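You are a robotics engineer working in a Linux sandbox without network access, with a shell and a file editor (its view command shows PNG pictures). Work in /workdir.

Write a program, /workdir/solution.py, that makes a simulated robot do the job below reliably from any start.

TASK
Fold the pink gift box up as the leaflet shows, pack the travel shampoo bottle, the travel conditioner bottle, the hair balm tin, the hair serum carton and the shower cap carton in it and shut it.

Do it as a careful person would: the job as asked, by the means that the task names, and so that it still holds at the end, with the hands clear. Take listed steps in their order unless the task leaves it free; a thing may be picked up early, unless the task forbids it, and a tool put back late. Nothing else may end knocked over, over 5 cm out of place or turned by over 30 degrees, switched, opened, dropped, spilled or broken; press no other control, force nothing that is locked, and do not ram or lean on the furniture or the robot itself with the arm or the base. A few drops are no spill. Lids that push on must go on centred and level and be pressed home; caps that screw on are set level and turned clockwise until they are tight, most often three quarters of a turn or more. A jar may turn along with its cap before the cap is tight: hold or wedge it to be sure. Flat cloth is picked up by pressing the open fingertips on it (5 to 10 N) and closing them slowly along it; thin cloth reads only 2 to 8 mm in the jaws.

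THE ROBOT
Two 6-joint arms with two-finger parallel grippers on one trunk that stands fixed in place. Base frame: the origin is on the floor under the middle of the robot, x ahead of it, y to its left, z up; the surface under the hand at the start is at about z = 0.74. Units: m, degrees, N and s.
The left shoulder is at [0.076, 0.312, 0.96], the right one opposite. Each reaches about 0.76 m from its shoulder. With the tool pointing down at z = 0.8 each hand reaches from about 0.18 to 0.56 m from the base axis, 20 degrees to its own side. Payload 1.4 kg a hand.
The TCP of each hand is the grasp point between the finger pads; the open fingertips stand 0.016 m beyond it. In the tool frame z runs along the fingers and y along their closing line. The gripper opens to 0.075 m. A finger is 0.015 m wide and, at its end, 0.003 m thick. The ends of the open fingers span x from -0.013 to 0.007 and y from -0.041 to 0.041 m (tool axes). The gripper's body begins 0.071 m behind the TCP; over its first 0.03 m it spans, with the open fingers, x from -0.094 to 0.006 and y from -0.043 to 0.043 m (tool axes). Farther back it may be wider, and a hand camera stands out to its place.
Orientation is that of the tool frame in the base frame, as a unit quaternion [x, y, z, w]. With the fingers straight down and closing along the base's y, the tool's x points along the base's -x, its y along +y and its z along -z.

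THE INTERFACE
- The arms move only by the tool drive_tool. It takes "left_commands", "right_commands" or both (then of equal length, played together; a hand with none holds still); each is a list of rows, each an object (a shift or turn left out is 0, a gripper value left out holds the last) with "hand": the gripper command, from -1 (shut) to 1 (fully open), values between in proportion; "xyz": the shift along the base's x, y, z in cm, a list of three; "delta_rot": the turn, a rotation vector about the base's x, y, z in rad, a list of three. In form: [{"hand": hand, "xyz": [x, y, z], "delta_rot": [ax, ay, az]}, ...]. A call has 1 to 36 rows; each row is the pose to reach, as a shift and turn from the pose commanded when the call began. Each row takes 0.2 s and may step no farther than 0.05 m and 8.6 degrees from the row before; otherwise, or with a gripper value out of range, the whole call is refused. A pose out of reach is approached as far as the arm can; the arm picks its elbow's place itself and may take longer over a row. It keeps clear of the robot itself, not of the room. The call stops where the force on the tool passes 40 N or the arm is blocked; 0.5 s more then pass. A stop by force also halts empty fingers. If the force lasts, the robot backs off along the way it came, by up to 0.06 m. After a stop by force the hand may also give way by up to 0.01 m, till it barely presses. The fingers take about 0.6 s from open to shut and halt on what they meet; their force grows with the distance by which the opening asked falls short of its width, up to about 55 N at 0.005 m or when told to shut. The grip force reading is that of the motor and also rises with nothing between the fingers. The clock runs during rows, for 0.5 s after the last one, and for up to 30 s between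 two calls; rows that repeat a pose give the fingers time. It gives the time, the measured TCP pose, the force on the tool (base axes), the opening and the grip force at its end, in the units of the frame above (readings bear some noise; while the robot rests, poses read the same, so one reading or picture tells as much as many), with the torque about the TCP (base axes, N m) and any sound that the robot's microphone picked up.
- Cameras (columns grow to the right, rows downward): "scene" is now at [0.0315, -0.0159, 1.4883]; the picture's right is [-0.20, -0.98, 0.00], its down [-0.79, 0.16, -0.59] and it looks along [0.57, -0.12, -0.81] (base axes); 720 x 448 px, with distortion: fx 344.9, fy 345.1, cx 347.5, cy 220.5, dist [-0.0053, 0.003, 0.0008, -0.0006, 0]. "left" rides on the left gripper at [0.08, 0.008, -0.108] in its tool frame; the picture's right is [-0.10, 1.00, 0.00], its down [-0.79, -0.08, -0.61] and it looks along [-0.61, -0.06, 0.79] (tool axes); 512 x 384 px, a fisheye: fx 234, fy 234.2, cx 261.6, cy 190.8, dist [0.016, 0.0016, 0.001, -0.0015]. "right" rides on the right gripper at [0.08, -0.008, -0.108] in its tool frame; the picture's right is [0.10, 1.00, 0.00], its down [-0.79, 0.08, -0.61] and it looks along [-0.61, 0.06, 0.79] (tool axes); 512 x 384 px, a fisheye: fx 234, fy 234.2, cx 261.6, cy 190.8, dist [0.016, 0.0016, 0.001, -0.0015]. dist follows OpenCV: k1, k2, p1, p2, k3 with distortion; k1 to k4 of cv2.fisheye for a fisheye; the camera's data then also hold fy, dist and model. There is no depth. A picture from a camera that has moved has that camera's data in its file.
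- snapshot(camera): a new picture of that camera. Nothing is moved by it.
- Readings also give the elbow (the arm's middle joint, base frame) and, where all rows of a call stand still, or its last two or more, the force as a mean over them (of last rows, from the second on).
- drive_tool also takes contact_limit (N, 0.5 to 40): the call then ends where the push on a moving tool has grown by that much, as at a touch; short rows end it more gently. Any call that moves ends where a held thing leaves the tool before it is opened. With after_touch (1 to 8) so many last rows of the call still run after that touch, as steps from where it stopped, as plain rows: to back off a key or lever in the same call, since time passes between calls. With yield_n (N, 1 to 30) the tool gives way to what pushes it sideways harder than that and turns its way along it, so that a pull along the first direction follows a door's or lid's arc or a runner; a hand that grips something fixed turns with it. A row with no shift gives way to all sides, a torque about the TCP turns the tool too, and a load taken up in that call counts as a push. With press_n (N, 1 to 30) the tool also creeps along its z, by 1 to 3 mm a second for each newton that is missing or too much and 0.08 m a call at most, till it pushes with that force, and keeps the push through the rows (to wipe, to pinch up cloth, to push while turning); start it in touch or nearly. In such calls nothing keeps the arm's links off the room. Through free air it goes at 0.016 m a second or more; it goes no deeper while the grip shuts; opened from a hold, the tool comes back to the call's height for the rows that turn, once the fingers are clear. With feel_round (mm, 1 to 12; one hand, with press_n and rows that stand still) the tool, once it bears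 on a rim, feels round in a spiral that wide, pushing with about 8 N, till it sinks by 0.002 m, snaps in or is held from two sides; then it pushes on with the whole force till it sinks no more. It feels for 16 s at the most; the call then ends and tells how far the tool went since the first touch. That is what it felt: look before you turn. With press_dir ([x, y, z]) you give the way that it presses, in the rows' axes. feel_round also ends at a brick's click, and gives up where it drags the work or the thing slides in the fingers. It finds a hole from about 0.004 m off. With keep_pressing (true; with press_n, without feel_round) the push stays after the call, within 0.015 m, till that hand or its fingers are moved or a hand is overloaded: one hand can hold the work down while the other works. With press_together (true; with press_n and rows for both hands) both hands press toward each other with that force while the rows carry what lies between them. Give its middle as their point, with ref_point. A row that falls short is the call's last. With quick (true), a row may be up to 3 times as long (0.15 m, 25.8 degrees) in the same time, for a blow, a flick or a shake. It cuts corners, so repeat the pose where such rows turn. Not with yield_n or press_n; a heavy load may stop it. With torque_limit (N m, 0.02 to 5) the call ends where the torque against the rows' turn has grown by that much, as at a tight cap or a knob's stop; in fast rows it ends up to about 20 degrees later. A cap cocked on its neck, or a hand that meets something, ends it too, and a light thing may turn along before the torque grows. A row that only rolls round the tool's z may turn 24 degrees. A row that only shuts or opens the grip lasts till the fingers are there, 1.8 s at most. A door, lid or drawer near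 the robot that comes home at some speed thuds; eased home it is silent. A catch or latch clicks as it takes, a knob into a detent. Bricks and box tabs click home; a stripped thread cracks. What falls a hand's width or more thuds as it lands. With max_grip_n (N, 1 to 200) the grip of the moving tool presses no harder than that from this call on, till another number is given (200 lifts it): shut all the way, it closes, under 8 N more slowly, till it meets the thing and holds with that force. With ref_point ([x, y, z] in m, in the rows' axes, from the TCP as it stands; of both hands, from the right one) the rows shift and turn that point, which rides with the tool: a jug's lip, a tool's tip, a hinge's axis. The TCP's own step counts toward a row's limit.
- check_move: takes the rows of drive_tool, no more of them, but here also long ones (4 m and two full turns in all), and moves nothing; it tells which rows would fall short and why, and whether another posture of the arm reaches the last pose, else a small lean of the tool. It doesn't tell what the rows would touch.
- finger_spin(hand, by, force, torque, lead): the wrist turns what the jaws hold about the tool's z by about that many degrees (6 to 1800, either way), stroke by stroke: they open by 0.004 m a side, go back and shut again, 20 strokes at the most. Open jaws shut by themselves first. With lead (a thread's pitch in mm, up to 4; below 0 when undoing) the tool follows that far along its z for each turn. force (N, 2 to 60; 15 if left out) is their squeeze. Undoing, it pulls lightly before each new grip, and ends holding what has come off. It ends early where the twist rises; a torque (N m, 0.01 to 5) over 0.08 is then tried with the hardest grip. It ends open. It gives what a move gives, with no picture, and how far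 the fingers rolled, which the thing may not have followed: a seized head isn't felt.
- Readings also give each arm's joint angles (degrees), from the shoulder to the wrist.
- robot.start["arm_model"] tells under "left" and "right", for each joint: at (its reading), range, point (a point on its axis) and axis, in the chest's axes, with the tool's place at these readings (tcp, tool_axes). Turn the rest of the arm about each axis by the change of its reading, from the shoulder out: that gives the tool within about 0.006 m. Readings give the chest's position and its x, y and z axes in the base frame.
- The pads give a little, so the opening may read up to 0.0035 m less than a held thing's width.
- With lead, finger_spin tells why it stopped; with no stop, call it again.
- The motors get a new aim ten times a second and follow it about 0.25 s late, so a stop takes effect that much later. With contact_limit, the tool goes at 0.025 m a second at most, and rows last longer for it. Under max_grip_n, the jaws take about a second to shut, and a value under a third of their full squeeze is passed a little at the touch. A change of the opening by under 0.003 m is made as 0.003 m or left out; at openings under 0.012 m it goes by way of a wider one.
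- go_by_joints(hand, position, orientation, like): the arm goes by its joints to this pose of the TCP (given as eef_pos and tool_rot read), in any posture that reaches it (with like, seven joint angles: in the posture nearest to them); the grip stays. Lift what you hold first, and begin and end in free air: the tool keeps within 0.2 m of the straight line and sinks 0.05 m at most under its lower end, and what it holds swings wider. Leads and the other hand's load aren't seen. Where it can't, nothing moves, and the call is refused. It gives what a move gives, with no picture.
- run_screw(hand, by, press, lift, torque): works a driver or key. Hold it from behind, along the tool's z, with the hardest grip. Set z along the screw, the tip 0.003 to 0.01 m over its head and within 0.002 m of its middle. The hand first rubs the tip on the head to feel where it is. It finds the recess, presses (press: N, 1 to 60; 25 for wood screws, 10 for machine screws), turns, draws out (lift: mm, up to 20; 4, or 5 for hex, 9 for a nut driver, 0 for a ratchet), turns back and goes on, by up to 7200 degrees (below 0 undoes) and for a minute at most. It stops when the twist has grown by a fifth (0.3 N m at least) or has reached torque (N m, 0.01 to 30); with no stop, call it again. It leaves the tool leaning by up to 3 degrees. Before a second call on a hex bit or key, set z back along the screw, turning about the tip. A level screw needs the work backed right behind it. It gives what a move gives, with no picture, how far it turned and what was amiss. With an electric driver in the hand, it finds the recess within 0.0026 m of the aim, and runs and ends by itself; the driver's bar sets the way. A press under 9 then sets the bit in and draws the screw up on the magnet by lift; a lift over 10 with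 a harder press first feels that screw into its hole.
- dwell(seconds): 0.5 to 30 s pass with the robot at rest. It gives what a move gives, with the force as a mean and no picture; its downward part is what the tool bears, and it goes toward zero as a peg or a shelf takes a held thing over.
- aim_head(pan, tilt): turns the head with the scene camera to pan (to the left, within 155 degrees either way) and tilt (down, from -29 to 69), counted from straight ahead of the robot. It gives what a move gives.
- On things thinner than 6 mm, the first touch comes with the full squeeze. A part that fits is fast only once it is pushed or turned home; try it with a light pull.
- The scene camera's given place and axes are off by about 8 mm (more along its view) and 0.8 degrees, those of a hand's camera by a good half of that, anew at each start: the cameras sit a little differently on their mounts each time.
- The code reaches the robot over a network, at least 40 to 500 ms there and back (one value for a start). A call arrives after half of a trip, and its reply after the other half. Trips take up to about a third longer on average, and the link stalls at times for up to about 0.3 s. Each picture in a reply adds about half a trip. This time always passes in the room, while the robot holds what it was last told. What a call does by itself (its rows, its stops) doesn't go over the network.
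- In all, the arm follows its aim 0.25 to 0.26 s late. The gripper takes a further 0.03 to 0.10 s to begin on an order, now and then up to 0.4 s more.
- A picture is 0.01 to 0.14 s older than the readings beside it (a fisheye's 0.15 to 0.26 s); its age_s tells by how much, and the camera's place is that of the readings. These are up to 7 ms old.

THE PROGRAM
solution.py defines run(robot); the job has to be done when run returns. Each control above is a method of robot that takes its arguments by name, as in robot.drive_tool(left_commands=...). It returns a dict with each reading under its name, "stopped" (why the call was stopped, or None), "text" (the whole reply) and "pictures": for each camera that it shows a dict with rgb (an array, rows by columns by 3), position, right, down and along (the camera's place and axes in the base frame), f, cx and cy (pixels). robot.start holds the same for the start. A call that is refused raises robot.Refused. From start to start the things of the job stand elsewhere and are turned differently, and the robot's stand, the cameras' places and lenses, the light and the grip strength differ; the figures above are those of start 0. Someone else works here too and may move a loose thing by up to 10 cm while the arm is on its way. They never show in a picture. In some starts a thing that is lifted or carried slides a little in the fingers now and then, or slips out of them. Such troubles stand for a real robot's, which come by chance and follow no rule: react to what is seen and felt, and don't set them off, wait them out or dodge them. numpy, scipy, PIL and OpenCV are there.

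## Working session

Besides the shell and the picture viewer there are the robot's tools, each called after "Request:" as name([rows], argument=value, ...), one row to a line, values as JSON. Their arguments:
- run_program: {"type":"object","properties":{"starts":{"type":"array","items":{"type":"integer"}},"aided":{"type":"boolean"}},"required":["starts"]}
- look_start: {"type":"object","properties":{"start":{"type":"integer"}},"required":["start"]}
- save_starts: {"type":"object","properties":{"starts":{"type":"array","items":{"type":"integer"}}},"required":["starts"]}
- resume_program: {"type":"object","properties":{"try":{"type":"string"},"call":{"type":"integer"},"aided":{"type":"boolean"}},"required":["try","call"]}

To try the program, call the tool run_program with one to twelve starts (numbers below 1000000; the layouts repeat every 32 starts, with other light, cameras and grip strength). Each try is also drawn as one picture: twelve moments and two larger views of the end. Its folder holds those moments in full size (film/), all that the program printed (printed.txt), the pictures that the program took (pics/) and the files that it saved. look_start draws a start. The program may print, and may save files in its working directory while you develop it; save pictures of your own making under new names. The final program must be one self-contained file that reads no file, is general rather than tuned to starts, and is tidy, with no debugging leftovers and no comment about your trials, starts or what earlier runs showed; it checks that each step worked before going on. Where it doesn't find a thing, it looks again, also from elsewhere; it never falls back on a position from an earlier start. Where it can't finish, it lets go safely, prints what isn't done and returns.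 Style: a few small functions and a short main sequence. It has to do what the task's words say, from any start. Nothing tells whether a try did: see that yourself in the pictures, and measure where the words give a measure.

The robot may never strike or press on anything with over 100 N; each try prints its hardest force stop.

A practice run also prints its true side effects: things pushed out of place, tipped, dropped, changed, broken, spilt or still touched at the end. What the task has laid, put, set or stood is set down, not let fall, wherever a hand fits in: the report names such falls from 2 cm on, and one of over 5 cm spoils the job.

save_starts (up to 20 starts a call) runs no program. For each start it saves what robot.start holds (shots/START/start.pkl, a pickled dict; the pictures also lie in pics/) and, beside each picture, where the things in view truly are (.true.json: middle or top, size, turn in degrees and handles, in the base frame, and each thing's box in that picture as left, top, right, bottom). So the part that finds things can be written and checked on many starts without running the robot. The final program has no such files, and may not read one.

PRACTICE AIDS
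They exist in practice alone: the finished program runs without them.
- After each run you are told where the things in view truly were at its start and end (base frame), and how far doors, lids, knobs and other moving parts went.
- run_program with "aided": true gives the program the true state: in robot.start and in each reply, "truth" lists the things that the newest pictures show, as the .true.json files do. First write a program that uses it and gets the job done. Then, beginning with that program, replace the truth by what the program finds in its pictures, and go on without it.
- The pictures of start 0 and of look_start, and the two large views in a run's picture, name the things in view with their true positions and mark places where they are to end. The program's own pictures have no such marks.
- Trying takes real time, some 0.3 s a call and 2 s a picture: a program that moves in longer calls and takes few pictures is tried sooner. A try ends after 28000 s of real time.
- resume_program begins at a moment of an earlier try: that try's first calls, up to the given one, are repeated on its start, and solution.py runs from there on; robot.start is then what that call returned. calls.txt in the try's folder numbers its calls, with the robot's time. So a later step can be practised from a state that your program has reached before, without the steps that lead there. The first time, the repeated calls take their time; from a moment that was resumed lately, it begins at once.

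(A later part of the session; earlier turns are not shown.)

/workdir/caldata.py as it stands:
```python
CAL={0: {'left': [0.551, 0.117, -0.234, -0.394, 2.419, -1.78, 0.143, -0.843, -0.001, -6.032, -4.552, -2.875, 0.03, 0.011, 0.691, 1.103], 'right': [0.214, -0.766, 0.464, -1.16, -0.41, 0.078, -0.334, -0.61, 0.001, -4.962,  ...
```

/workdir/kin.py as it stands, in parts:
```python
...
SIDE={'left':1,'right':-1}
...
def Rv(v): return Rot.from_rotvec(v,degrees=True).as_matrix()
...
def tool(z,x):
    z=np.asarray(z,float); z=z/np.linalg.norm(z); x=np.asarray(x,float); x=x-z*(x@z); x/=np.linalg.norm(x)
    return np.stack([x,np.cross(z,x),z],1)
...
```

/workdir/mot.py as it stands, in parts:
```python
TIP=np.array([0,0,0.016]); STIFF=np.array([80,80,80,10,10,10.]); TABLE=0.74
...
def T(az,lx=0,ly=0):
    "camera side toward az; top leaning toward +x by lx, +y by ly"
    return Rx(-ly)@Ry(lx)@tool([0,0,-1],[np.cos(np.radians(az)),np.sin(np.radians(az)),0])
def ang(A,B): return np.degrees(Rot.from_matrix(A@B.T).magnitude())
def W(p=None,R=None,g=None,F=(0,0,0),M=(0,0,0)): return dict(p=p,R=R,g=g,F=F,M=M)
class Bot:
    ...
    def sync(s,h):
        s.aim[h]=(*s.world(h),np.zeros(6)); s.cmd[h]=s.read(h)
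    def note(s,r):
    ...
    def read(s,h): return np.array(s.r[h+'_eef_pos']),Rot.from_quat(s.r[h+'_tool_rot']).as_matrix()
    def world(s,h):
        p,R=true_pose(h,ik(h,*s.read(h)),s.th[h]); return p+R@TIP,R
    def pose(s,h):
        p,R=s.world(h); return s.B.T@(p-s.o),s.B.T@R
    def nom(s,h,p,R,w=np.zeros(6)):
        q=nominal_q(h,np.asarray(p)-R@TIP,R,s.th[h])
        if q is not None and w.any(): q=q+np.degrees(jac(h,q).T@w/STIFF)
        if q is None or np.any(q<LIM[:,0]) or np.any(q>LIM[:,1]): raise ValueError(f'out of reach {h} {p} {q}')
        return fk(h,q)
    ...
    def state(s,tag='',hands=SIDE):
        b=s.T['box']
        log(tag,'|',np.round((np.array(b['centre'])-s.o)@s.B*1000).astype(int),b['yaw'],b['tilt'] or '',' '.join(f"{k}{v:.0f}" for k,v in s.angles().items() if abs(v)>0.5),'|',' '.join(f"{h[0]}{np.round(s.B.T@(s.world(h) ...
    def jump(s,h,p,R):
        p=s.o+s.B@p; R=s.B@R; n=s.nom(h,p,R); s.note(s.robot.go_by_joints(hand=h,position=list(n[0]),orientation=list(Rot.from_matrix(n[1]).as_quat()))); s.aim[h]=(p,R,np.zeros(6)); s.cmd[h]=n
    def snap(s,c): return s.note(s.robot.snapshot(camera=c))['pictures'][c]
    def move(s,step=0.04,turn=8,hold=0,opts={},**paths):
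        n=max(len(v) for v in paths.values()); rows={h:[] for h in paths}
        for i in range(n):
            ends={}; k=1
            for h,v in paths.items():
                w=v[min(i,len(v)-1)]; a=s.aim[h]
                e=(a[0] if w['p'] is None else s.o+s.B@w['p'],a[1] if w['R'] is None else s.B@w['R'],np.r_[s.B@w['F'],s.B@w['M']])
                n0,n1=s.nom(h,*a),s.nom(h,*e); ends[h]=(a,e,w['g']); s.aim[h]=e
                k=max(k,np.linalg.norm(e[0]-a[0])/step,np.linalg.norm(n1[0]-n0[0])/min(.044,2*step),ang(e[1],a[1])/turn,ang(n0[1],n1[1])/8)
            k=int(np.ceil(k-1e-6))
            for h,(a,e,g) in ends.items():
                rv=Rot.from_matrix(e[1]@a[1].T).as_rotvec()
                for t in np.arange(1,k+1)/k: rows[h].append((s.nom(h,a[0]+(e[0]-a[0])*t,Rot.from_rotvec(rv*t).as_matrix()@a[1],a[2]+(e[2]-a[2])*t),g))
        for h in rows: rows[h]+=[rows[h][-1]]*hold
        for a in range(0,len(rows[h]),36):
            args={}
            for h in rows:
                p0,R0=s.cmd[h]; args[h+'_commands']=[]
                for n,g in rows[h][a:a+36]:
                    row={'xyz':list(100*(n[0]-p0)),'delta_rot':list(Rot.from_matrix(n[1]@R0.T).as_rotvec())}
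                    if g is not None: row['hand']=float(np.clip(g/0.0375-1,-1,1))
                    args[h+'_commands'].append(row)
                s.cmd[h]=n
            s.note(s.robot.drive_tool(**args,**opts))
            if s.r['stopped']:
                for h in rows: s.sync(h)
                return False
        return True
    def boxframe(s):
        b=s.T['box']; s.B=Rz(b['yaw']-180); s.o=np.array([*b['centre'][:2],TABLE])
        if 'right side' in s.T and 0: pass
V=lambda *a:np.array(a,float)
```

```bash
cd /workdir; ./show
```

```text
6 0 5
touch | [0 0 1] 176.0 | l[4 2 0] a1 F[ 6 0 -2] o75 
arc 6 | [0 0 3] 176.0 1 RS1 RB1 LB1 BW1 | l[ 3 2 -2] a1 F[ 6 -3 0] o75 
arc 12 | [0 0 4] 175.0 1 RS2 RB1 LB1 BW2 | l[ 3 2 -5] a1 F[ 4 -1 2] o75 
arc 17 | [0 0 6] 175.0 3 RS3 RB3 LB3 BW3 | l[ 2 1 -4] a1 F[3 3 1] o75 
6 20 5
touch | [1 0 1] 175.0 RS1 RB1 LB1 | l[6 1 2] a1 F[ 5 0 -3] o75 
arc 6 | [1 0 1] 175.0 RS1 RB1 LB1 | l[ 5 0 -1] a1 F[3 2 1] o75 
arc 12 | [1 0 1] 175.0 RS1 RB1 LB1 | l[30 -7 10] a6 F[-1 1 1] o75 
arc 17 | [1 0 1] 175.0 RS1 RB1 LB1 | l[35 -7 11] a7 F[0 1 0] o75 
15 20 5
touch | [2 1 1] 175.0 RS1 RB1 LB1 | l[7 2 3] a1 F[ 6 -2 -2] o75 
arc 6 | [2 1 1] 175.0 RS1 RB1 LB1 | l[ 6 1 -1] a1 F[4 0 1] o75 
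arc 12 | [2 1 1] 175.0 RS1 RB1 LB1 | l[27 -1 10] a5 F[0 0 0] o75 
arc 17 | [2 1 1] 175.0 RS1 RB1 LB1 | l[32 -4 13] a7 F[ 1 -1 0] o75 
6 20 8
touch | [14 2 1] 171.0 RS1 RB1 LB1 | l[20 3 5] a4 F[ 7 -2 0] o75 
arc 6 | [14 2 1] 171.0 RS1 RB1 LB1 | l[19 2 1] a4 F[4 1 1] o75 
arc 12 | [14 2 1] 171.0 RB1 LB1 | l[50 -4 17] a10 F[ 1 -1 -1] o75 
arc 17 | [14 2 1] 171.0 RB1 LB1 | l[50 -5 14] a11 F[-1 0 0] o75 
6 35 5
touch | [15 2 1] 171.0 RB1 LB1 | l[20 3 6] a4 F[ 2 0 -1] o75 
arc 6 | [15 2 1] 171.0 RB1 LB1 | l[19 -1 3] a4 F[2 0 0] o75 
arc 12 | [15 2 1] 171.0 RB1 LB1 | l[31 -3 12] a7 F[0 1 0] o75 
arc 17 | [15 2 1] 171.0 RB1 LB1 | l[35 -6 14] a7 F[0 0 1] o75 

1 pics
```

```bash
cd /workdir; cat > body.py <<'E'
OTHER={'left':'right','right':'left'}
def side(b,s,h,az,y,hold,Rh):
    o=OTHER[h]; R=T(az,5*s); X=.0915
    def pad(u,z,g=.075,R=R,F=(0,0)):
        return W(V(s*(X+u),y,z)-R[:,1]*np.sign(R[0,1]*s)*g/2,R,g,F=(s*F[0],0,F[1]))
    def arc(t,r,perp,along,g=.075):
        c,n=np.cos(np.radians(t)),np.sin(np.radians(t))
        return pad(r*c,r*n,g,F=(-perp*n-along*c,perp*c-along*n))
    b.move(**{o:[W(hold+[0,0,.07],Rh,0)],h:[pad(.058,.07)]})
    b.move(**{o:[W(hold+[0,0,.008]),W(hold,F=(0,0,-25))],h:[pad(.058,.008),pad(.058,0,F=(0,-3))]},step=.03)
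    b.move(**{h:[pad(.0495,0,F=(-7,-3))]},step=.004); b.state('touch')
    for t in [10,20,35,50]:
        b.move(**{h:[arc(t,.0495,min(2,t/10),5-2*t/50)]},step=.004); b.state(f'arc {t}')
    b.move(**{h:[arc(70,.035,2.8,0,.055),arc(88,.025,3,0,.035)]},step=.008); b.state('88')
    R0=T(az); c=V(s*X,y,.0014)
    b.move(**{o:[W(hold+[0,0,.01]),W(hold+[0,.1*SIDE[o],.1])],h:[W(c+[0,0,.018],R0,.02),W(c+[0,0,.018],R0,0)]},hold=2); b.state('pinch')
    R1=T(az,-20*s)
    b.move(**{h:[W(c-R1[:,2]*.018,R1,F=(0,0,-2))]},hold=1); b.state('over')
    b.snap(h)
    b.move(**{h:[W(c+[0,0,.018],R0),W(g=.03),W(),W(c+[0,0,.09])]}); b.state('free')
def run(robot):
    b=Bot(robot,CAL[0]); b.boxframe()
    b.jump('right',V(.045,-.08,.08),T(270,10,-10)); b.jump('left',V(-.11,.04,.08),T(90,-5))
    side(b,-1,'left',90,.02,V(.045,-.03,.003),T(270,10,-10))
    b.boxframe()
    b.move(right=[W(V(.1,-.15,.1))],left=[W(V(-.06,.1,.1))])
    side(b,1,'right',270,-.03,V(-.045,.03,.003),T(90,-10,10))
    b.snap('scene'); b.state()
E
./mk
```

```text
(no output)
```

Request:
resume_program(try="018_start0", call=7, aided=true)

```text
start 0: the program crashed; ended at 29 s after 11 calls; force stops 0; side effects: none; picture: runs/020_start0/film.png
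truly, at the start (base frame, m): pink gift box middle [0.461, -0.174, 0.741], turned 164.0 degrees; travel shampoo bottle middle [0.52, 0.21, 0.75], turned -56.0 degrees; pink gift box inside top [0.461, -0.176, 0.743], turned 164.0 degrees; travel conditioner bottle middle [0.324, 0.156, 0.75], turned 165.0 degrees; hair balm tin middle [0.475, 0.343, 0.75], turned 72.0 degrees; hair serum carton middle [0.641, 0.108, 0.75], turned 29.0 degrees; shower cap carton middle [0.51, 0.11, 0.749], turned -103.0 degrees; pink gift box right side middle [0.35, -0.141, 0.741], turned to 0.0 degrees (shut 90.0, open 0.0); pink gift box right front ear middle [0.381, -0.034, 0.741], turned to -0.0 degrees (shut 90.0, open 0.0); pink gift box right back ear middle [0.319, -0.248, 0.741], turned to 0.0 degrees (shut 90.0, open 0.0); pink gift box front wall middle [0.492, -0.067, 0.741], turned to -0.0 degrees (shut 90.0, open 0.0); pink gift box wall top middle [0.5, -0.04, 0.741], turned to -0.0 degrees (shut 90.0, open 0.0); pink gift box inner wall middle [0.508, -0.014, 0.741], turned to 0.0 degrees (shut 90.0, open 0.0); pink gift box back wall middle [0.43, -0.281, 0.741], turned to -0.0 degrees (shut 90.0, open 0.0); pink gift box right lid wing middle [0.298, -0.356, 0.741], turned to 0.0 degrees (shut 90.0, open 0.0); pink gift box left side middle [0.573, -0.207, 0.741], turned to 0.0 degrees (shut 90.0, open 0.0)
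truly, at the end (base frame, m): pink gift box middle [0.393, -0.115, 0.741], turned 176.0 degrees; travel shampoo bottle middle [0.52, 0.21, 0.75], turned -56.0 degrees; pink gift box inside top [0.393, -0.116, 0.743], turned 176.0 degrees; travel conditioner bottle middle [0.324, 0.156, 0.75], turned 165.0 degrees; hair balm tin middle [0.475, 0.343, 0.75], turned 72.0 degrees; hair serum carton middle [0.641, 0.108, 0.75], turned 29.0 degrees; shower cap carton middle [0.51, 0.11, 0.749], turned -103.0 degrees; pink gift box right side middle [0.277, -0.106, 0.742], turned to 0.6 degrees (shut 90.0, open 0.0); pink gift box right front ear middle [0.286, 0.006, 0.742], turned to 0.0 degrees (shut 90.0, open 0.0); pink gift box back wall middle [0.384, -0.226, 0.742], turned to 0.4 degrees (shut 90.0, open 0.0); pink gift box left back ear middle [0.5, -0.234, 0.742], turned to 0.1 degrees (shut 90.0, open 0.0); pink gift box right back ear middle [0.268, -0.216, 0.742], turned to 0.1 degrees (shut 90.0, open 0.0); pink gift box front wall middle [0.401, -0.004, 0.742], turned to 0.4 degrees (shut 90.0, open 0.0); pink gift box lid middle [0.376, -0.331, 0.742], turned to -0.5 degrees (shut 90.0, open 0.0); pink gift box left lid wing middle [0.481, -0.343, 0.742], turned to 0.2 degrees (shut 90.0, open 0.0); pink gift box wall top middle [0.404, 0.024, 0.742], turned to -0.1 degrees (shut 90.0, open 0.0)
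truly, parts that move: pink gift box right side turns from 90 (shut) to 0 (open) degrees: 0 at the start, 0 to 3.2 on the way, 0.6 at the end; pink gift box right front ear turns from 90 (shut) to 0 (open) degrees: -0 at the start, -0 to -0 on the way, 0 at the end; pink gift box right back ear turns from 90 (shut) to 0 (open) degrees: 0 at the start, 0 to 0.1 on the way, 0.1 at the end; pink gift box front wall turns from 90 (shut) to 0 (open) degrees: -0 at the start, -0 to 0.4 on the way, 0.4 at the end; pink gift box wall top turns from 90 (shut) to 0 (open) degrees: -0 at the start, -0.1 to -0 on the way, -0.1 at the end; pink gift box inner wall turns from 90 (shut) to 0 (open) degrees: 0 at the start, 0 to 0.2 on the way, 0.2 at the end; pink gift box back wall turns from 90 (shut) to 0 (open) degrees: -0 at the start, -0.1 to 0.4 on the way, 0.4 at the end; pink gift box right lid wing turns from 90 (shut) to 0 (open) degrees: 0 at the start, 0 to 0.3 on the way, 0.3 at the end
Traceback (most recent call last):
  File "solution.py", line 149, in run
    side(b,-1,'left',90,.02,V(.045,-.03,.003),T(270,10,-10))
    ~~~~^^^^^^^^^^^^^^^^^^^^^^^^^^^^^^^^^^^^^^^^^^^^^^^^^^^^
  File "solution.py", line 143, in side
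    b.move(**{h:[W(c-R1[:,2]*.018,R1,F=(0,0,-2))]},hold=1); b.state('over')
    ~~~~~~^^^^^^^^^^^^^^^^^^^^^^^^^^^^^^^^^^^^^^^^^^^^^^^^
  File "solution.py", line 101, in move
    n0,n1=s.nom(h,*a),s.nom(h,*e); ends[h]=(a,e,w['g']); s.aim[h]=e
                      ~~~~~^^^^^^
  File "solution.py", line 83, in nom
    if q is None or np.any(q<LIM[:,0]) or np.any(q>LIM[:,1]): raise ValueError(f'out of reach {h} {p} {q}')
                                                              ^^^^^^^^^^^^^^^^^^^^^^^^^^^^^^^^^^^^^^^^^^^^^
ValueError: out of reach left [ 0.3093 -0.0891  0.7583] None
```

```bash
cd /workdir; ./show
```

```text
touch | [0 0 1] 176.0 | l[4 0 0] a1 F[ 7 -1 -2] o75 r[ 0 -2 -2] a0 F[ 1 0 -22] o0 
arc 10 | [0 0 1] 176.0 RS3 | l[ 3 0 -5] a1 F[3 2 1] o75 r[ 0 -2 -2] a0 F[ 0 -1 -23] o0 
arc 20 | [0 0 1] 176.0 RS1 | l[23 0 2] a4 F[-1 0 1] o75 r[ 0 -2 -2] a0 F[ 0 0 -24] o0 
arc 35 | [0 0 1] 176.0 RS1 | l[23 -6 -1] a6 F[0 0 0] o75 r[ 0 -2 -2] a0 F[ 0 0 -24] o0 
arc 50 | [0 0 1] 176.0 RS1 | l[ 15 -6 -10] a6 F[ 0 -1 0] o75 r[ 0 -2 -2] a0 F[ 0 1 -24] o0 
88 | [0 0 1] 176.0 RS1 | l[ 4 -6 3] a6 F[0 1 0] o55 r[ 0 -2 -2] a0 F[ 0 0 -24] o0 
pinch | [0 0 1] 176.0 RS1 | l[-13 -3 2] a2 F[ 0 -1 1] o0 r[-1 0 -2] a0 F[0 0 1] o0 

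1 pics
```

```bash
cd /workdir
cat > body.py <<'E'
def side(b,s,h,az,y,N=28):
    X=.0915; L=.0495
    def at(d,t,g,z=.0028,N=0,share=1,grip=None):
        R=T(az,-t*s); ax=R[:,1]*np.sign(R[0,1]*s); F=V(0,0,-N)
        return W(V(s*(X-d),y,z)+ax*g/2,R,g if grip is None else grip,F,np.cross(-ax*g*(share-.5),F))
    def now():
        p,R=b.pose(h); ax=R[:,1]*np.sign(R[0,1]*s); g=b.r[h+'_opening']; i=p-ax*g/2
        return X-s*i[0],np.degrees(np.arcsin(ax[2])),g,i[2]
    def st(tag): b.state(f"{tag} d{now()[0]*1000:.1f} t{now()[1]:.1f} z{now()[3]*1000:.1f} G{b.r[h+'_grasp_force']} M{b.r[h+'_torque'][1]}",[h])
    d=.022
    b.move(**{h:[at(d,-2.2,.075,.05),at(d,-2.2,.075,.008)]}); st('above')
    b.move(**{h:[at(d,-2.2,.075,N=N,share=.5)]},step=.02); st('press')
    _,t0,_,z=now()
    g=.0715
    b.move(**{h:[at(d,t0,.075,z,N,.75),at(d,t0,g,z,N,.75)]}); st('share')
    g-=.0032
    b.move(**{h:[at(d,t0,g,z,N,.75)]}); st('squeeze')
    for t in [4,11,18,25,30]:
        if t>4: g-=.0032
        b.move(**{h:[at(now()[0],t0+2.2+t,b.r[h+'_opening'],z,N,.9,g)]}); st(f'tilt {t}')
    b.snap(h)
    for i in range(4):
        g-=.0032
        b.move(**{h:[at(now()[0],t0+2.2+t,b.r[h+'_opening'],z,N,.9,g)]},hold=2); st(f'close')
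    b.move(**{h:[at(now()[0],t,.075,z+.002),at(now()[0],0,.075,.07)]}); st(f'free')
def run(robot):
    b=Bot(robot,CAL[0]); b.boxframe()
    b.jump('left',V(-.05,.35,.2),T(150)); b.jump('right',V(-.1,-.02,.08),T(270))
    side(b,-1,'right',270,-.02)
    b.boxframe()
    side(b,1,'right',270,-.04)
E
./mk
```

```text
(no output)
```

Request:
resume_program(try="018_start0", call=7, aided=true)

```text
start 0: the program ran to its end; ended at 52 s after 32 calls; force stops 0; side effects: none; picture: runs/021_start0/film.png
truly, at the start (base frame, m): pink gift box middle [0.461, -0.174, 0.741], turned 164.0 degrees; travel shampoo bottle middle [0.52, 0.21, 0.75], turned -56.0 degrees; pink gift box inside top [0.461, -0.176, 0.743], turned 164.0 degrees; travel conditioner bottle middle [0.324, 0.156, 0.75], turned 165.0 degrees; hair balm tin middle [0.475, 0.343, 0.75], turned 72.0 degrees; hair serum carton middle [0.641, 0.108, 0.75], turned 29.0 degrees; shower cap carton middle [0.51, 0.11, 0.749], turned -103.0 degrees; pink gift box right side middle [0.35, -0.141, 0.741], turned to 0.0 degrees (shut 90.0, open 0.0); pink gift box right front ear middle [0.381, -0.034, 0.741], turned to -0.0 degrees (shut 90.0, open 0.0); pink gift box right back ear middle [0.319, -0.248, 0.741], turned to 0.0 degrees (shut 90.0, open 0.0); pink gift box front wall middle [0.492, -0.067, 0.741], turned to -0.0 degrees (shut 90.0, open 0.0); pink gift box wall top middle [0.5, -0.04, 0.741], turned to -0.0 degrees (shut 90.0, open 0.0); pink gift box inner wall middle [0.508, -0.014, 0.741], turned to 0.0 degrees (shut 90.0, open 0.0); pink gift box back wall middle [0.43, -0.281, 0.741], turned to -0.0 degrees (shut 90.0, open 0.0); pink gift box right lid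 wing middle [0.298, -0.356, 0.741], turned to 0.0 degrees (shut 90.0, open 0.0); pink gift box left side middle [0.573, -0.207, 0.741], turned to 0.0 degrees (shut 90.0, open 0.0)
truly, at the end (base frame, m): pink gift box middle [0.393, -0.114, 0.741], turned 176.0 degrees; travel shampoo bottle middle [0.52, 0.21, 0.75], turned -56.0 degrees; pink gift box inside top [0.393, -0.116, 0.743], turned 176.0 degrees; travel conditioner bottle middle [0.324, 0.156, 0.75], turned 165.0 degrees; hair balm tin middle [0.475, 0.343, 0.75], turned 72.0 degrees; hair serum carton middle [0.641, 0.108, 0.75], turned 29.0 degrees; shower cap carton middle [0.51, 0.11, 0.749], turned -103.0 degrees; pink gift box left side middle [0.509, -0.123, 0.745], turned to 7.6 degrees (shut 90.0, open 0.0); pink gift box left back ear middle [0.5, -0.233, 0.745], turned to 0.1 degrees (shut 90.0, open 0.0); pink gift box back wall middle [0.385, -0.225, 0.742], turned to 0.0 degrees (shut 90.0, open 0.0); pink gift box left front ear middle [0.517, -0.011, 0.745], turned to -0.0 degrees (shut 90.0, open 0.0); pink gift box left lid wing middle [0.482, -0.342, 0.742], turned to 0.2 degrees (shut 90.0, open 0.0); pink gift box front wall middle [0.402, -0.003, 0.742], turned to 0.4 degrees (shut 90.0, open 0.0); pink gift box lid middle [0.377, -0.331, 0.742], turned to -0.0 degrees (shut 90.0, open 0.0); pink gift box wall top middle [0.404, 0.025, 0.742], turned to -0.1 degrees (shut 90.0, open 0.0); pink gift box right side middle [0.277, -0.105, 0.743], turned to 3.4 degrees (shut 90.0, open 0.0)
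truly, parts that move: pink gift box right side turns from 90 (shut) to 0 (open) degrees: 0 at the start, 0 to 18.2 on the way, 3.4 at the end; pink gift box right front ear turns from 90 (shut) to 0 (open) degrees: -0 at the start, -0 to 0.1 on the way, 0 at the end; pink gift box right back ear turns from 90 (shut) to 0 (open) degrees: 0 at the start, 0 to 0.2 on the way, 0.2 at the end; pink gift box front wall turns from 90 (shut) to 0 (open) degrees: -0 at the start, -0 to 0.5 on the way, 0.4 at the end; pink gift box wall top turns from 90 (shut) to 0 (open) degrees: -0 at the start, -0.1 to -0 on the way, -0.1 at the end; pink gift box inner wall turns from 90 (shut) to 0 (open) degrees: 0 at the start, 0 to 0.2 on the way, 0.1 at the end; pink gift box back wall turns from 90 (shut) to 0 (open) degrees: -0 at the start, -0.1 to 0.3 on the way, 0 at the end; pink gift box right lid wing turns from 90 (shut) to 0 (open) degrees: 0 at the start, 0 to 0.3 on the way, 0.3 at the end
```

```bash
cd /workdir; ./show
```

```text
above d22.6 t-2.0 z9.2 G0.0 M-0.01 | [0 0 2] 176.0 | r[1 2 1] a0 F[0 0 0] o75 
press d19.0 t-1.7 z1.0 G0.0 M-0.86 | [0 0 1] 176.0 | r[-3 1 -2] a1 F[ 3 0 -27] o75 
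share d18.6 t-1.6 z0.7 G1.9 M-0.79 | [0 0 1] 176.0 | r[-4 1 0] a0 F[ 2 1 -28] o72 
squeeze d18.0 t-1.4 z0.4 G9.1 M-1.07 | [-1 0 1] 176.0 | r[-5 1 0] a0 F[ 3 1 -28] o70 
tilt 4 d18.2 t3.4 z0.6 G8.0 M-1.16 | [-1 0 1] 176.0 RS8 | r[ 0 1 -1] a1 F[ 3 0 -28] o70 
tilt 11 d18.3 t10.5 z0.9 G16.7 M-1.02 | [-1 0 1] 176.0 RS18 | r[ 1 1 -1] a1 F[ 3 -1 -28] o68 
tilt 18 d16.0 t17.9 z0.9 G0.1 M-0.81 | [1 0 1] 175.0 RS3 | r[ 1 3 -1] a1 F[ 2 0 -27] o61 
tilt 25 d17.2 t24.7 z0.8 G0.0 M-0.65 | [1 0 1] 175.0 RS3 | r[ 2 3 -1] a1 F[ 1 0 -29] o58 
tilt 30 d18.0 t29.8 z0.1 G0.1 M-0.55 | [1 1 1] 175.0 RS3 | r[ 3 3 -2] a1 F[ 3 0 -28] o54 
close d18.3 t30.1 z0.1 G0.1 M-0.5 | [1 1 1] 175.0 RS3 | r[ 0 3 -1] a1 F[ 2 0 -28] o54 
close d18.1 t29.6 z0.4 G0.0 M-0.39 | [1 1 1] 175.0 RS3 | r[ 2 3 -3] a1 F[ 1 -1 -27] o47 
close d18.3 t30.2 z0.1 G0.0 M-0.38 | [1 1 1] 175.0 RS3 | r[ 0 3 -1] a1 F[ 2 -1 -28] o47 
close d17.8 t29.7 z-0.0 G0.1 M-0.33 | [0 1 1] 175.0 RS3 | r[ 2 3 -3] a1 F[ 1 0 -27] o41 
free d19.9 t0.0 z69.3 G0.1 M0.04 | [0 1 1] 176.0 RS3 | r[ 2 -1 -1] a0 F[-1 -2 1] o75 
above d19.3 t-1.9 z11.3 G0.1 M0.0 | [0 0 1] 176.0 RS3 | r[3 0 4] a0 F[-1 -1 0] o75 
press d25.6 t-2.7 z-1.1 G0.1 M-0.77 | [0 0 1] 176.0 RS3 | r[-4 2 -4] a1 F[ 3 0 -27] o74 
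share d22.0 t-2.4 z-1.0 G3.5 M0.08 | [ 2 -1 1] 176.0 RS3 | r[0 2 0] a0 F[ 2 1 -28] o72 
squeeze d22.8 t-2.5 z-1.6 G13.4 M0.81 | [ 2 -1 1] 176.0 RS3 | r[0 1 0] a0 F[ -2 -1 -28] o71 
tilt 4 d24.5 t2.8 z-1.3 G11.9 M1.18 | [ 2 -1 1] 176.0 RS3 LS8 | r[-2 3 -1] a2 F[ 0 0 -30] o70 
tilt 11 d23.8 t9.9 z-1.1 G11.0 M1.09 | [ 2 -1 1] 176.0 RS3 LS18 | r[-1 2 -1] a1 F[ -1 1 -28] o67 
tilt 18 d22.7 t16.7 z-1.2 G5.6 M0.94 | [2 0 1] 176.0 RS3 LS27 | r[-1 2 -1] a2 F[ -2 0 -28] o63 
tilt 25 d22.8 t23.4 z-2.7 G0.0 M0.59 | [0 0 1] 176.0 RS3 LS8 | r[-3 1 -3] a1 F[ 1 0 -28] o57 
tilt 30 d23.7 t28.6 z-3.6 G0.1 M0.48 | [0 0 1] 176.0 RS3 LS8 | r[-1 1 -3] a1 F[ -1 0 -27] o57 
close d23.8 t28.5 z-4.4 G0.0 M0.42 | [1 0 1] 176.0 RS3 LS8 | r[-3 1 -5] a1 F[ 0 1 -26] o51 
close d24.4 t28.8 z-5.6 G0.1 M0.34 | [1 0 1] 176.0 RS3 LS8 | r[-1 1 -5] a1 F[ -2 1 -25] o51 
close d23.7 t28.7 z-4.7 G0.0 M0.3 | [1 0 1] 176.0 RS3 LS8 | r[-2 1 -5] a1 F[ 0 -1 -25] o44 
close d23.8 t28.8 z-5.6 G0.1 M0.27 | [1 0 1] 176.0 RS3 LS8 | r[-1 1 -5] a1 F[ -1 1 -26] o42 
free d25.7 t-0.2 z71.5 G0.1 M-0.06 | [0 0 1] 176.0 RS3 LS8 | r[-2 0 1] a0 F[3 1 0] o75 

3 pics
```

```bash
cd /workdir; cat > body.py <<'E'
sind=lambda a:np.sin(np.radians(a)); cosd=lambda a:np.cos(np.radians(a))
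class Crease:
    def __init__(s,b,h,c,out,flip):
        s.b,s.h,s.c,s.n=b,h,V(*c,0),V(*out,0); s.a=np.cross(s.n,[0,0,1]); s.flip=flip
    def R(s,t): return Rv(s.a*t)@tool([0,0,-1],s.a*s.flip)
    def ax(s,t): return s.n*cosd(t)+V(0,0,sind(t))
    def at(s,d,t,g,z=.0028,N=0,share=1,grip=None):
        F=V(0,0,-N); return W(s.c-s.n*d+[0,0,z]+s.ax(t)*g/2,s.R(t),g if grip is None else grip,F,np.cross(-s.ax(t)*g*(share-.5),F))
    def now(s):
        p,R=s.b.pose(s.h); ax=R[:,1]*np.sign(R[:,1]@s.n); g=s.b.r[s.h+'_opening']; i=p-ax*g/2
        return (s.c-i)@s.n,np.degrees(np.arcsin(ax[2])),g,i[2]
    def st(s,tag):
        d,t,g,z=s.now(); s.b.state(f"{tag} d{d*1000:.1f} t{t:.1f} z{z*1000:.1f} G{s.b.r[s.h+'_grasp_force']}",[s.h])
    def go(s,*w,**k): return s.b.move(**{s.h:list(w)},**k)
    def stroke(s,L,th0,d,t0,z,tmax,dt,slip,N=28):
        h0=L*sind(th0-t0)-d*sind(t0); rows=[]
        for i,t in enumerate(np.arange(t0,tmax+.1,dt)):
            k=(h0+d*sind(t))/L; w=d*cosd(t)+L*np.sqrt(1-k*k)-slip*i
            rows.append(s.at(d,t,w,z,N,min(1,.75+.1*i),w-.004))
        s.go(*rows,turn=8.5,step=.05)
def side(b,h,c,out,flip,L,dt,slip,full=True):
    k=Crease(b,h,c,out,flip); d=min(.071-L,.03); g=d+L+.004
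    k.go(k.at(d,-2.2,g,.05),k.at(d,-2.2,g,.008),k.at(d,-2.2,g,N=28,share=.5),step=.03); k.st('press')
    _,t0,_,z=k.now()
    k.go(k.at(d,t0,g,z,28,.75),k.at(d,t0,g-.004,z,28,.75,g-.007)); k.st('squeeze')
    k.stroke(L,0,k.now()[2]-L,t0,z,33,dt,slip); k.st('stroke')
    k.go(k.at(k.now()[0],30,.075,z+.003),k.at(.025,0,.075,.02)); k.st('free')
    if not full: return k.go(k.at(.025,0,.075,.07))
    d=.026; th0=25
    k.go(k.at(d,0,.075,z,20),k.at(d,0,.068,z,20),step=.02); k.st('again')
    k.stroke(L,th0,d,0,z,24,6,.001,20); k.st('stroke')
    k.go(k.at(d,22,.045,z,10),k.at(d,22,.036,z,5)); k.st('close')
    R=k.R(20); c=k.c+[0,0,.0014]
    k.go(W(c-R[:,2]*.012,R,0),step=.008,hold=2); k.st('pinch')
    k.go(W(c+[0,0,.012],k.R(0)),W(g=.03),W(),W(c+[0,0,.08])); k.st('free')
def run(robot):
    b=Bot(robot,CAL[0]); b.boxframe()
    b.jump('left',V(-.05,.35,.2),T(150)); b.jump('right',V(-.1,-.02,.08),T(270))
    side(b,'right',(-.0915,-.02),(-1,0),-1,.0495,5.8,.0008)
    b.boxframe()
    side(b,'right',(.0915,-.04),(1,0),1,.0495,7,.0015)
    b.boxframe()
    side(b,'right',(.0873,-.22),(1,0),1,.0407,3.5,.0006,False)
E
./mk
```

```text
(no output)
```

Request:
resume_program(try="018_start0", call=7, aided=true)

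```text
start 0: the program ran to its end; ended at 58 s after 25 calls; force stops 0; side effects: none; picture: runs/022_start0/film.png
truly, at the start (base frame, m): pink gift box middle [0.461, -0.174, 0.741], turned 164.0 degrees; travel shampoo bottle middle [0.52, 0.21, 0.75], turned -56.0 degrees; pink gift box inside top [0.461, -0.176, 0.743], turned 164.0 degrees; travel conditioner bottle middle [0.324, 0.156, 0.75], turned 165.0 degrees; hair balm tin middle [0.475, 0.343, 0.75], turned 72.0 degrees; hair serum carton middle [0.641, 0.108, 0.75], turned 29.0 degrees; shower cap carton middle [0.51, 0.11, 0.749], turned -103.0 degrees; pink gift box right side middle [0.35, -0.141, 0.741], turned to 0.0 degrees (shut 90.0, open 0.0); pink gift box right front ear middle [0.381, -0.034, 0.741], turned to -0.0 degrees (shut 90.0, open 0.0); pink gift box right back ear middle [0.319, -0.248, 0.741], turned to 0.0 degrees (shut 90.0, open 0.0); pink gift box front wall middle [0.492, -0.067, 0.741], turned to -0.0 degrees (shut 90.0, open 0.0); pink gift box wall top middle [0.5, -0.04, 0.741], turned to -0.0 degrees (shut 90.0, open 0.0); pink gift box inner wall middle [0.508, -0.014, 0.741], turned to 0.0 degrees (shut 90.0, open 0.0); pink gift box back wall middle [0.43, -0.281, 0.741], turned to -0.0 degrees (shut 90.0, open 0.0); pink gift box right lid wing middle [0.298, -0.356, 0.741], turned to 0.0 degrees (shut 90.0, open 0.0); pink gift box left side middle [0.573, -0.207, 0.741], turned to 0.0 degrees (shut 90.0, open 0.0)
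truly, at the end (base frame, m): pink gift box middle [0.376, -0.112, 0.742], turned 176.0 degrees; travel shampoo bottle middle [0.52, 0.21, 0.75], turned -56.0 degrees; pink gift box inside top [0.376, -0.114, 0.743], turned 176.0 degrees; travel conditioner bottle middle [0.324, 0.156, 0.75], turned 165.0 degrees; hair balm tin middle [0.475, 0.343, 0.75], turned 72.0 degrees; hair serum carton middle [0.641, 0.108, 0.75], turned 29.0 degrees; shower cap carton middle [0.51, 0.11, 0.749], turned -103.0 degrees; pink gift box left lid wing middle [0.465, -0.34, 0.747], turned to 15.5 degrees (shut 90.0, open 0.0); pink gift box lid middle [0.36, -0.329, 0.741], turned to 0.1 degrees (shut 90.0, open 0.0); pink gift box left back ear middle [0.483, -0.231, 0.747], turned to 0.1 degrees (shut 90.0, open 0.0); pink gift box lid flap middle [0.352, -0.43, 0.742], turned to 0.3 degrees (shut 90.0, open 0.0); pink gift box back wall middle [0.368, -0.223, 0.742], turned to -0.1 degrees (shut 90.0, open 0.0); pink gift box right lid wing middle [0.254, -0.324, 0.742], turned to 0.5 degrees (shut 90.0, open 0.0); pink gift box left side middle [0.492, -0.121, 0.747], turned to 12.0 degrees (shut 90.0, open 0.0); pink gift box right back ear middle [0.252, -0.213, 0.742], turned to 0.2 degrees (shut 90.0, open 0.0); pink gift box inner wall middle [0.389, 0.054, 0.742], turned to 0.1 degrees (shut 90.0, open 0.0)
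truly, parts that move: pink gift box right side turns from 90 (shut) to 0 (open) degrees: 0 at the start, 0 to 0.8 on the way, 0.7 at the end; pink gift box right front ear turns from 90 (shut) to 0 (open) degrees: -0 at the start, -0 to 0.1 on the way, 0.1 at the end; pink gift box right back ear turns from 90 (shut) to 0 (open) degrees: 0 at the start, 0 to 0.2 on the way, 0.2 at the end; pink gift box front wall turns from 90 (shut) to 0 (open) degrees: -0 at the start, -0 to 1 on the way, 0.4 at the end; pink gift box wall top turns from 90 (shut) to 0 (open) degrees: -0 at the start, -0.2 to -0 on the way, -0.2 at the end; pink gift box inner wall turns from 90 (shut) to 0 (open) degrees: 0 at the start, 0 to 0.2 on the way, 0.1 at the end; pink gift box back wall turns from 90 (shut) to 0 (open) degrees: -0 at the start, -0.5 to 0.5 on the way, -0.1 at the end; pink gift box right lid wing turns from 90 (shut) to 0 (open) degrees: 0 at the start, 0 to 0.5 on the way, 0.5 at the end
```

```bash
cd /workdir; ./show
```

```text
press d17.2 t-1.8 z0.6 G0.0 | [0 0 1] 176.0 | r[-4 0 -2] a1 F[ 4 0 -28] o75 
squeeze d15.6 t-1.5 z-0.2 G3.5 | [-1 1 1] 176.0 | r[-4 -1 -1] a0 F[ 2 0 -29] o68 
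stroke d15.4 t33.3 z0.1 G0.1 | [1 1 1] 176.0 RS1 FW1 | r[-1 2 -2] a1 F[ 2 1 -28] o54 
free d25.1 t0.5 z19.4 G0.1 | [1 0 1] 176.0 RS1 FW1 | r[0 1 0] a0 F[0 0 1] o75 
again d13.6 t3.1 z1.2 G0.0 | [0 0 1] 176.0 RS1 FW1 | r[-12 -2 2] a3 F[ 3 -1 -22] o68 
stroke d15.5 t25.5 z1.1 G0.0 | [-1 1 1] 176.0 RS1 FW1 | r[-8 -1 0] a1 F[ 3 0 -19] o53 
close d17.5 t23.4 z3.0 G0.1 | [0 1 1] 176.0 RS1 | r[-8 0 3] a1 F[ 2 2 -3] o36 
pinch d3.8 t20.7 z11.8 G39.7 | [0 1 1] 176.0 RS1 | r[ 0 -2 -1] a1 F[0 0 0] o0 
free d15.1 t0.5 z79.7 G0.2 | [0 1 1] 176.0 RS1 | r[ 0 -2 -2] a1 F[ 0 -1 0] o30 
press d27.3 t-3.2 z0.1 G0.1 | [-1 0 2] 176.0 RS1 | r[-6 2 -3] a1 F[ 5 1 -26] o74 
squeeze d20.1 t-2.8 z-0.8 G0.1 | [0 0 1] 176.0 RS1 | r[0 3 0] a1 F[ 6 1 -27] o68 
stroke d18.9 t30.6 z-2.9 G0.0 | [-2 1 1] 176.0 RS1 LS9 FW1 | r[-3 2 -5] a1 F[ -1 0 -26] o50 
free d26.8 t-0.0 z21.7 G0.1 | [-4 0 1] 176.0 RS1 LS9 | r[-2 0 2] a0 F[ 3 1 -1] o75 
again d26.3 t-0.3 z0.4 G10.5 | [-3 0 1] 176.0 RS1 LS10 | r[1 4 0] a1 F[ 0 -1 -22] o70 
stroke d20.7 t24.3 z1.1 G2.1 | [-8 0 1] 176.0 RS1 LS38 FW1 | r[4 5 0] a2 F[ -1 -1 -20] o54 
close d15.7 t23.8 z3.4 G0.0 | [-15 0 1] 177.0 RS1 LS12 | r[10 6 4] a2 F[-2 -1 -4] o36 
pinch d2.9 t20.3 z16.5 G42.4 | [-15 0 1] 177.0 RS1 LS12 | r[1 2 4] a0 F[1 0 0] o0 
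free d15.2 t-0.0 z77.6 G0.1 | [-15 0 1] 177.0 RS1 LS12 | r[ 0 0 -4] a0 F[ 1 1 -1] o30 
press d33.8 t-2.6 z-0.4 G0.0 | [0 0 1] 177.0 LS12 | r[-4 4 -3] a1 F[ 5 -2 -29] o74 
squeeze d28.8 t-2.4 z0.1 G5.7 | [1 0 2] 177.0 LS12 | r[0 3 1] a1 F[ 4 -1 -29] o69 
stroke d12.1 t35.5 z6.8 G0.1 | [1 0 2] 177.0 LS12 LW16 | r[0 0 0] a0 F[ 0 0 -1] o50 stopped in row 11 (right hand): the arm was blocked (hand on something outside); the commanded pose is now the measured one 
free d40.1 t-3.4 z10.6 G0.0 | [-1 1 2] 176.0 LS12 LW15 | r[-15 2 -12] a3 F[ 3 0 -1] o75 

1 pics
```

```bash
cd /workdir; python3 - <<'E'
s=open('body.py').read()
a=s.index('    def st(s,tag)'); 
s=s[:a]+'''    def share(s):
        r=s.b.r; F=s.b.B.T@r[s.h+'_contact_force']; M=s.b.B.T@r[s.h+'_torque']+np.cross(-s.b.pose(s.h)[1]@TIP,F)
        return .5-M@s.a/(max(F[2],5)*r[s.h+'_opening'])
    def st(s,tag):
        d,t,g,z=s.now(); s.b.state(f"{tag} d{d*1000:.1f} t{t:.1f} z{z*1000:.1f} G{s.b.r[s.h+'_grasp_force']} sh{s.share():.2f} T{s.b.r['time']}",[s.h])
    def go(s,*w,**k): return s.b.move(**{s.h:list(w)},**k)
def side(b,h,c,out,flip,L,G,N=32):
    k=Crease(b,h,c,out,flip); d=min(.071-L,.03); g=d+L+.004; t=-3
    k.go(k.at(d,t,g,.05),k.at(d,t,g,.008),k.at(d,t,g,N=4,share=.5),k.at(d,t,g,N=N,share=.7),step=.03); k.st('press')
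    for i in range(4):
        if .72<k.share()<.92: break
        t+=np.clip((.82-k.share())*5,-1.5,3); k.go(k.at(d,t,g,N=N,share=.7)); k.st(f'level {t:.1f}')
    k.go(k.at(d,t,g-.004,N=N,share=.7,grip=0),hold=1,opts=dict(max_grip_n=G)); k.st('squeeze')
    for i in range(1,9):
        k.go(k.at(d,t+5*i,b.r[h+'_opening'],N=N,share=1,grip=0),opts=dict(max_grip_n=G+i%2)); k.st(f'tilt')
        if b.r[h+'_opening']<.04: break
    k.go(k.at(k.now()[0],30,.075,.006),k.at(.025,0,.075,.06),opts=dict(max_grip_n=200)); k.st('free')
def run(robot):
    b=Bot(robot,CAL[0]); b.boxframe()
    b.jump('left',V(-.05,.35,.2),T(150)); b.jump('right',V(-.1,-.02,.08),T(270))
    side(b,'right',(-.0915,-.02),(-1,0),-1,.0495,11)
    b.boxframe()
    side(b,'right',(.0915,-.04),(1,0),1,.0495,14)
'''
open('body.py','w').write(s)
E
./mk
```

```text
(no output)
```

Request:
resume_program(try="018_start0", call=7, aided=true)

```text
start 0: the program crashed; ended at 22 s after 7 calls; force stops 1, the hardest at 40 N; side effects: care box is still touched; picture: runs/023_start0/film.png
truly, at the start (base frame, m): pink gift box middle [0.461, -0.174, 0.741], turned 164.0 degrees; travel shampoo bottle middle [0.52, 0.21, 0.75], turned -56.0 degrees; pink gift box inside top [0.461, -0.176, 0.743], turned 164.0 degrees; travel conditioner bottle middle [0.324, 0.156, 0.75], turned 165.0 degrees; hair balm tin middle [0.475, 0.343, 0.75], turned 72.0 degrees; hair serum carton middle [0.641, 0.108, 0.75], turned 29.0 degrees; shower cap carton middle [0.51, 0.11, 0.749], turned -103.0 degrees; pink gift box right side middle [0.35, -0.141, 0.741], turned to 0.0 degrees (shut 90.0, open 0.0); pink gift box right front ear middle [0.381, -0.034, 0.741], turned to -0.0 degrees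 (shut 90.0, open 0.0); pink gift box right back ear middle [0.319, -0.248, 0.741], turned to 0.0 degrees (shut 90.0, open 0.0); pink gift box front wall middle [0.492, -0.067, 0.741], turned to -0.0 degrees (shut 90.0, open 0.0); pink gift box wall top middle [0.5, -0.04, 0.741], turned to -0.0 degrees (shut 90.0, open 0.0); pink gift box inner wall middle [0.508, -0.014, 0.741], turned to 0.0 degrees (shut 90.0, open 0.0); pink gift box back wall middle [0.43, -0.281, 0.741], turned to -0.0 degrees (shut 90.0, open 0.0); pink gift box right lid wing middle [0.298, -0.356, 0.741], turned to 0.0 degrees (shut 90.0, open 0.0); pink gift box left side middle [0.573, -0.207, 0.741], turned to 0.0 degrees (shut 90.0, open 0.0)
truly, at the end (base frame, m): pink gift box middle [0.392, -0.115, 0.741], turned 176.0 degrees; travel shampoo bottle middle [0.52, 0.21, 0.75], turned -56.0 degrees; pink gift box inside top [0.392, -0.117, 0.743], turned 176.0 degrees; travel conditioner bottle middle [0.324, 0.156, 0.75], turned 165.0 degrees; hair balm tin middle [0.475, 0.343, 0.75], turned 72.0 degrees; hair serum carton middle [0.641, 0.108, 0.75], turned 29.0 degrees; shower cap carton middle [0.51, 0.11, 0.749], turned -103.0 degrees; pink gift box right side middle [0.276, -0.107, 0.741], turned to 0.1 degrees (shut 90.0, open 0.0); pink gift box right back ear middle [0.268, -0.217, 0.742], turned to 0.1 degrees (shut 90.0, open 0.0); pink gift box back wall middle [0.384, -0.226, 0.741], turned to 0.1 degrees (shut 90.0, open 0.0); pink gift box right front ear middle [0.285, 0.005, 0.742], turned to 0.0 degrees (shut 90.0, open 0.0); pink gift box front wall middle [0.4, -0.004, 0.742], turned to 0.0 degrees (shut 90.0, open 0.0); pink gift box wall top middle [0.402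, 0.024, 0.742], turned to -0.1 degrees (shut 90.0, open 0.0); pink gift box right lid wing middle [0.27, -0.327, 0.742], turned to 0.3 degrees (shut 90.0, open 0.0); pink gift box left side middle [0.508, -0.124, 0.742], turned to 0.1 degrees (shut 90.0, open 0.0); pink gift box inner wall middle [0.404, 0.051, 0.742], turned to 0.2 degrees (shut 90.0, open 0.0)
truly, parts that move: pink gift box right side turns from 90 (shut) to 0 (open) degrees: 0 at the start, 0 to 0.4 on the way, 0.1 at the end; pink gift box right front ear turns from 90 (shut) to 0 (open) degrees: -0 at the start, -0 to -0 on the way, 0 at the end; pink gift box right back ear turns from 90 (shut) to 0 (open) degrees: 0 at the start, 0 to 0.1 on the way, 0.1 at the end; pink gift box front wall turns from 90 (shut) to 0 (open) degrees: -0 at the start, -0 to -0 on the way, 0 at the end; pink gift box wall top turns from 90 (shut) to 0 (open) degrees: -0 at the start, -0.1 to -0 on the way, -0.1 at the end; pink gift box inner wall turns from 90 (shut) to 0 (open) degrees: 0 at the start, 0 to 0.2 on the way, 0.2 at the end; pink gift box back wall turns from 90 (shut) to 0 (open) degrees: -0 at the start, -0.1 to 0.1 on the way, 0.1 at the end; pink gift box right lid wing turns from 90 (shut) to 0 (open) degrees: 0 at the start, 0 to 0.3 on the way, 0.3 at the end
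Traceback (most recent call last):
  File "solution.py", line 157, in run
    side(b,'right',(-.0915,-.02),(-1,0),-1,.0495,11)
    ~~~~^^^^^^^^^^^^^^^^^^^^^^^^^^^^^^^^^^^^^^^^^^^^
  File "solution.py", line 153, in side
    k.go(k.at(k.now()[0],30,.075,.006),k.at(.025,0,.075,.06),opts=dict(max_grip_n=200)); k.st('free')
    ~~~~^^^^^^^^^^^^^^^^^^^^^^^^^^^^^^^^^^^^^^^^^^^^^^^^^^^^^^^^^^^^^^^^^^^^^^^^^^^^^^^
  File "solution.py", line 142, in go
    def go(s,*w,**k): return s.b.move(**{s.h:list(w)},**k)
                             ~~~~~~~~^^^^^^^^^^^^^^^^^^^^^
  File "solution.py", line 117, in move
    s.note(s.robot.drive_tool(**args,**opts))
           ~~~~~~~~~~~~~~~~~~^^^^^^^^^^^^^^^
Refused: row 3 steps farther than a row can; nothing moved
```

```bash
cd /workdir; ./show
```

```text
press d14.9 t-1.2 z-2.1 G0.0 sh0.82 T17.5 | [0 0 1] 176.0 | r[-6 -1 -4] a2 F[ 1 1 -30] o74 
squeeze d16.6 t-1.9 z3.1 G0.0 sh0.58 T18.3 | [ 0 -1 1] 176.0 | r[0 0 0] a0 F[ 0 0 -1] o72 stopped in row 1 (right hand): the force on the tool passed its limit at 40 N (the readings are from after the stop); the commanded pose is now the measured one 
tilt d8.7 t1.9 z-3.2 G0.4 sh1.05 T20.1 | [-1 0 1] 176.0 | r[-1 -4 -6] a1 F[ -1 2 -30] o47 
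tilt d10.8 t6.8 z-2.4 G0.2 sh1.22 T21.5 | [-1 0 1] 176.0 | r[ 0 -3 -7] a1 F[ -1 1 -31] o25 

1 pics
```

```bash
cd /workdir; python3 - <<'E'
s=open('mot.py').read()
a=s.index("            k=int(np.ceil(k-1e-6))"); z=s.index("        for h in rows: rows[h]+=")
s=s[:a]+'''            for k in range(int(np.ceil(k-1e-6)),200):
                new={h:[s.nom(h,a[0]+(e[0]-a[0])*t,Rot.from_rotvec(Rot.from_matrix(e[1]@a[1].T).as_rotvec()*t).as_matrix()@a[1],a[2]+(e[2]-a[2])*t) for t in np.arange(1,k+1)/k] for h,(a,e,g) in ends.items()}
                if all(np.linalg.norm(u[0]-v[0])<.049 and ang(u[1],v[1])<8.5 for h in new for u,v in zip([rows[h][-1][0] if rows[h] else s.cmd[h]]+new[h],new[h])): break
                if k>60: raise ValueError('jump in path')
            for h in new: rows[h]+=[(n,ends[h][2]) for n in new[h]]
'''+s[z:]
s=s.replace("s.aim[h]=(*s.world(h),np.zeros(6)); s.cmd[h]=s.read(h)","s.aim[h]=(*s.world(h),np.zeros(6)); s.cmd[h]=s.read(h)")
open('mot.py','w').write(s)
E
sed -i 's/N=32/N=25/' body.py; ./mk
```

```text
(no output)
```

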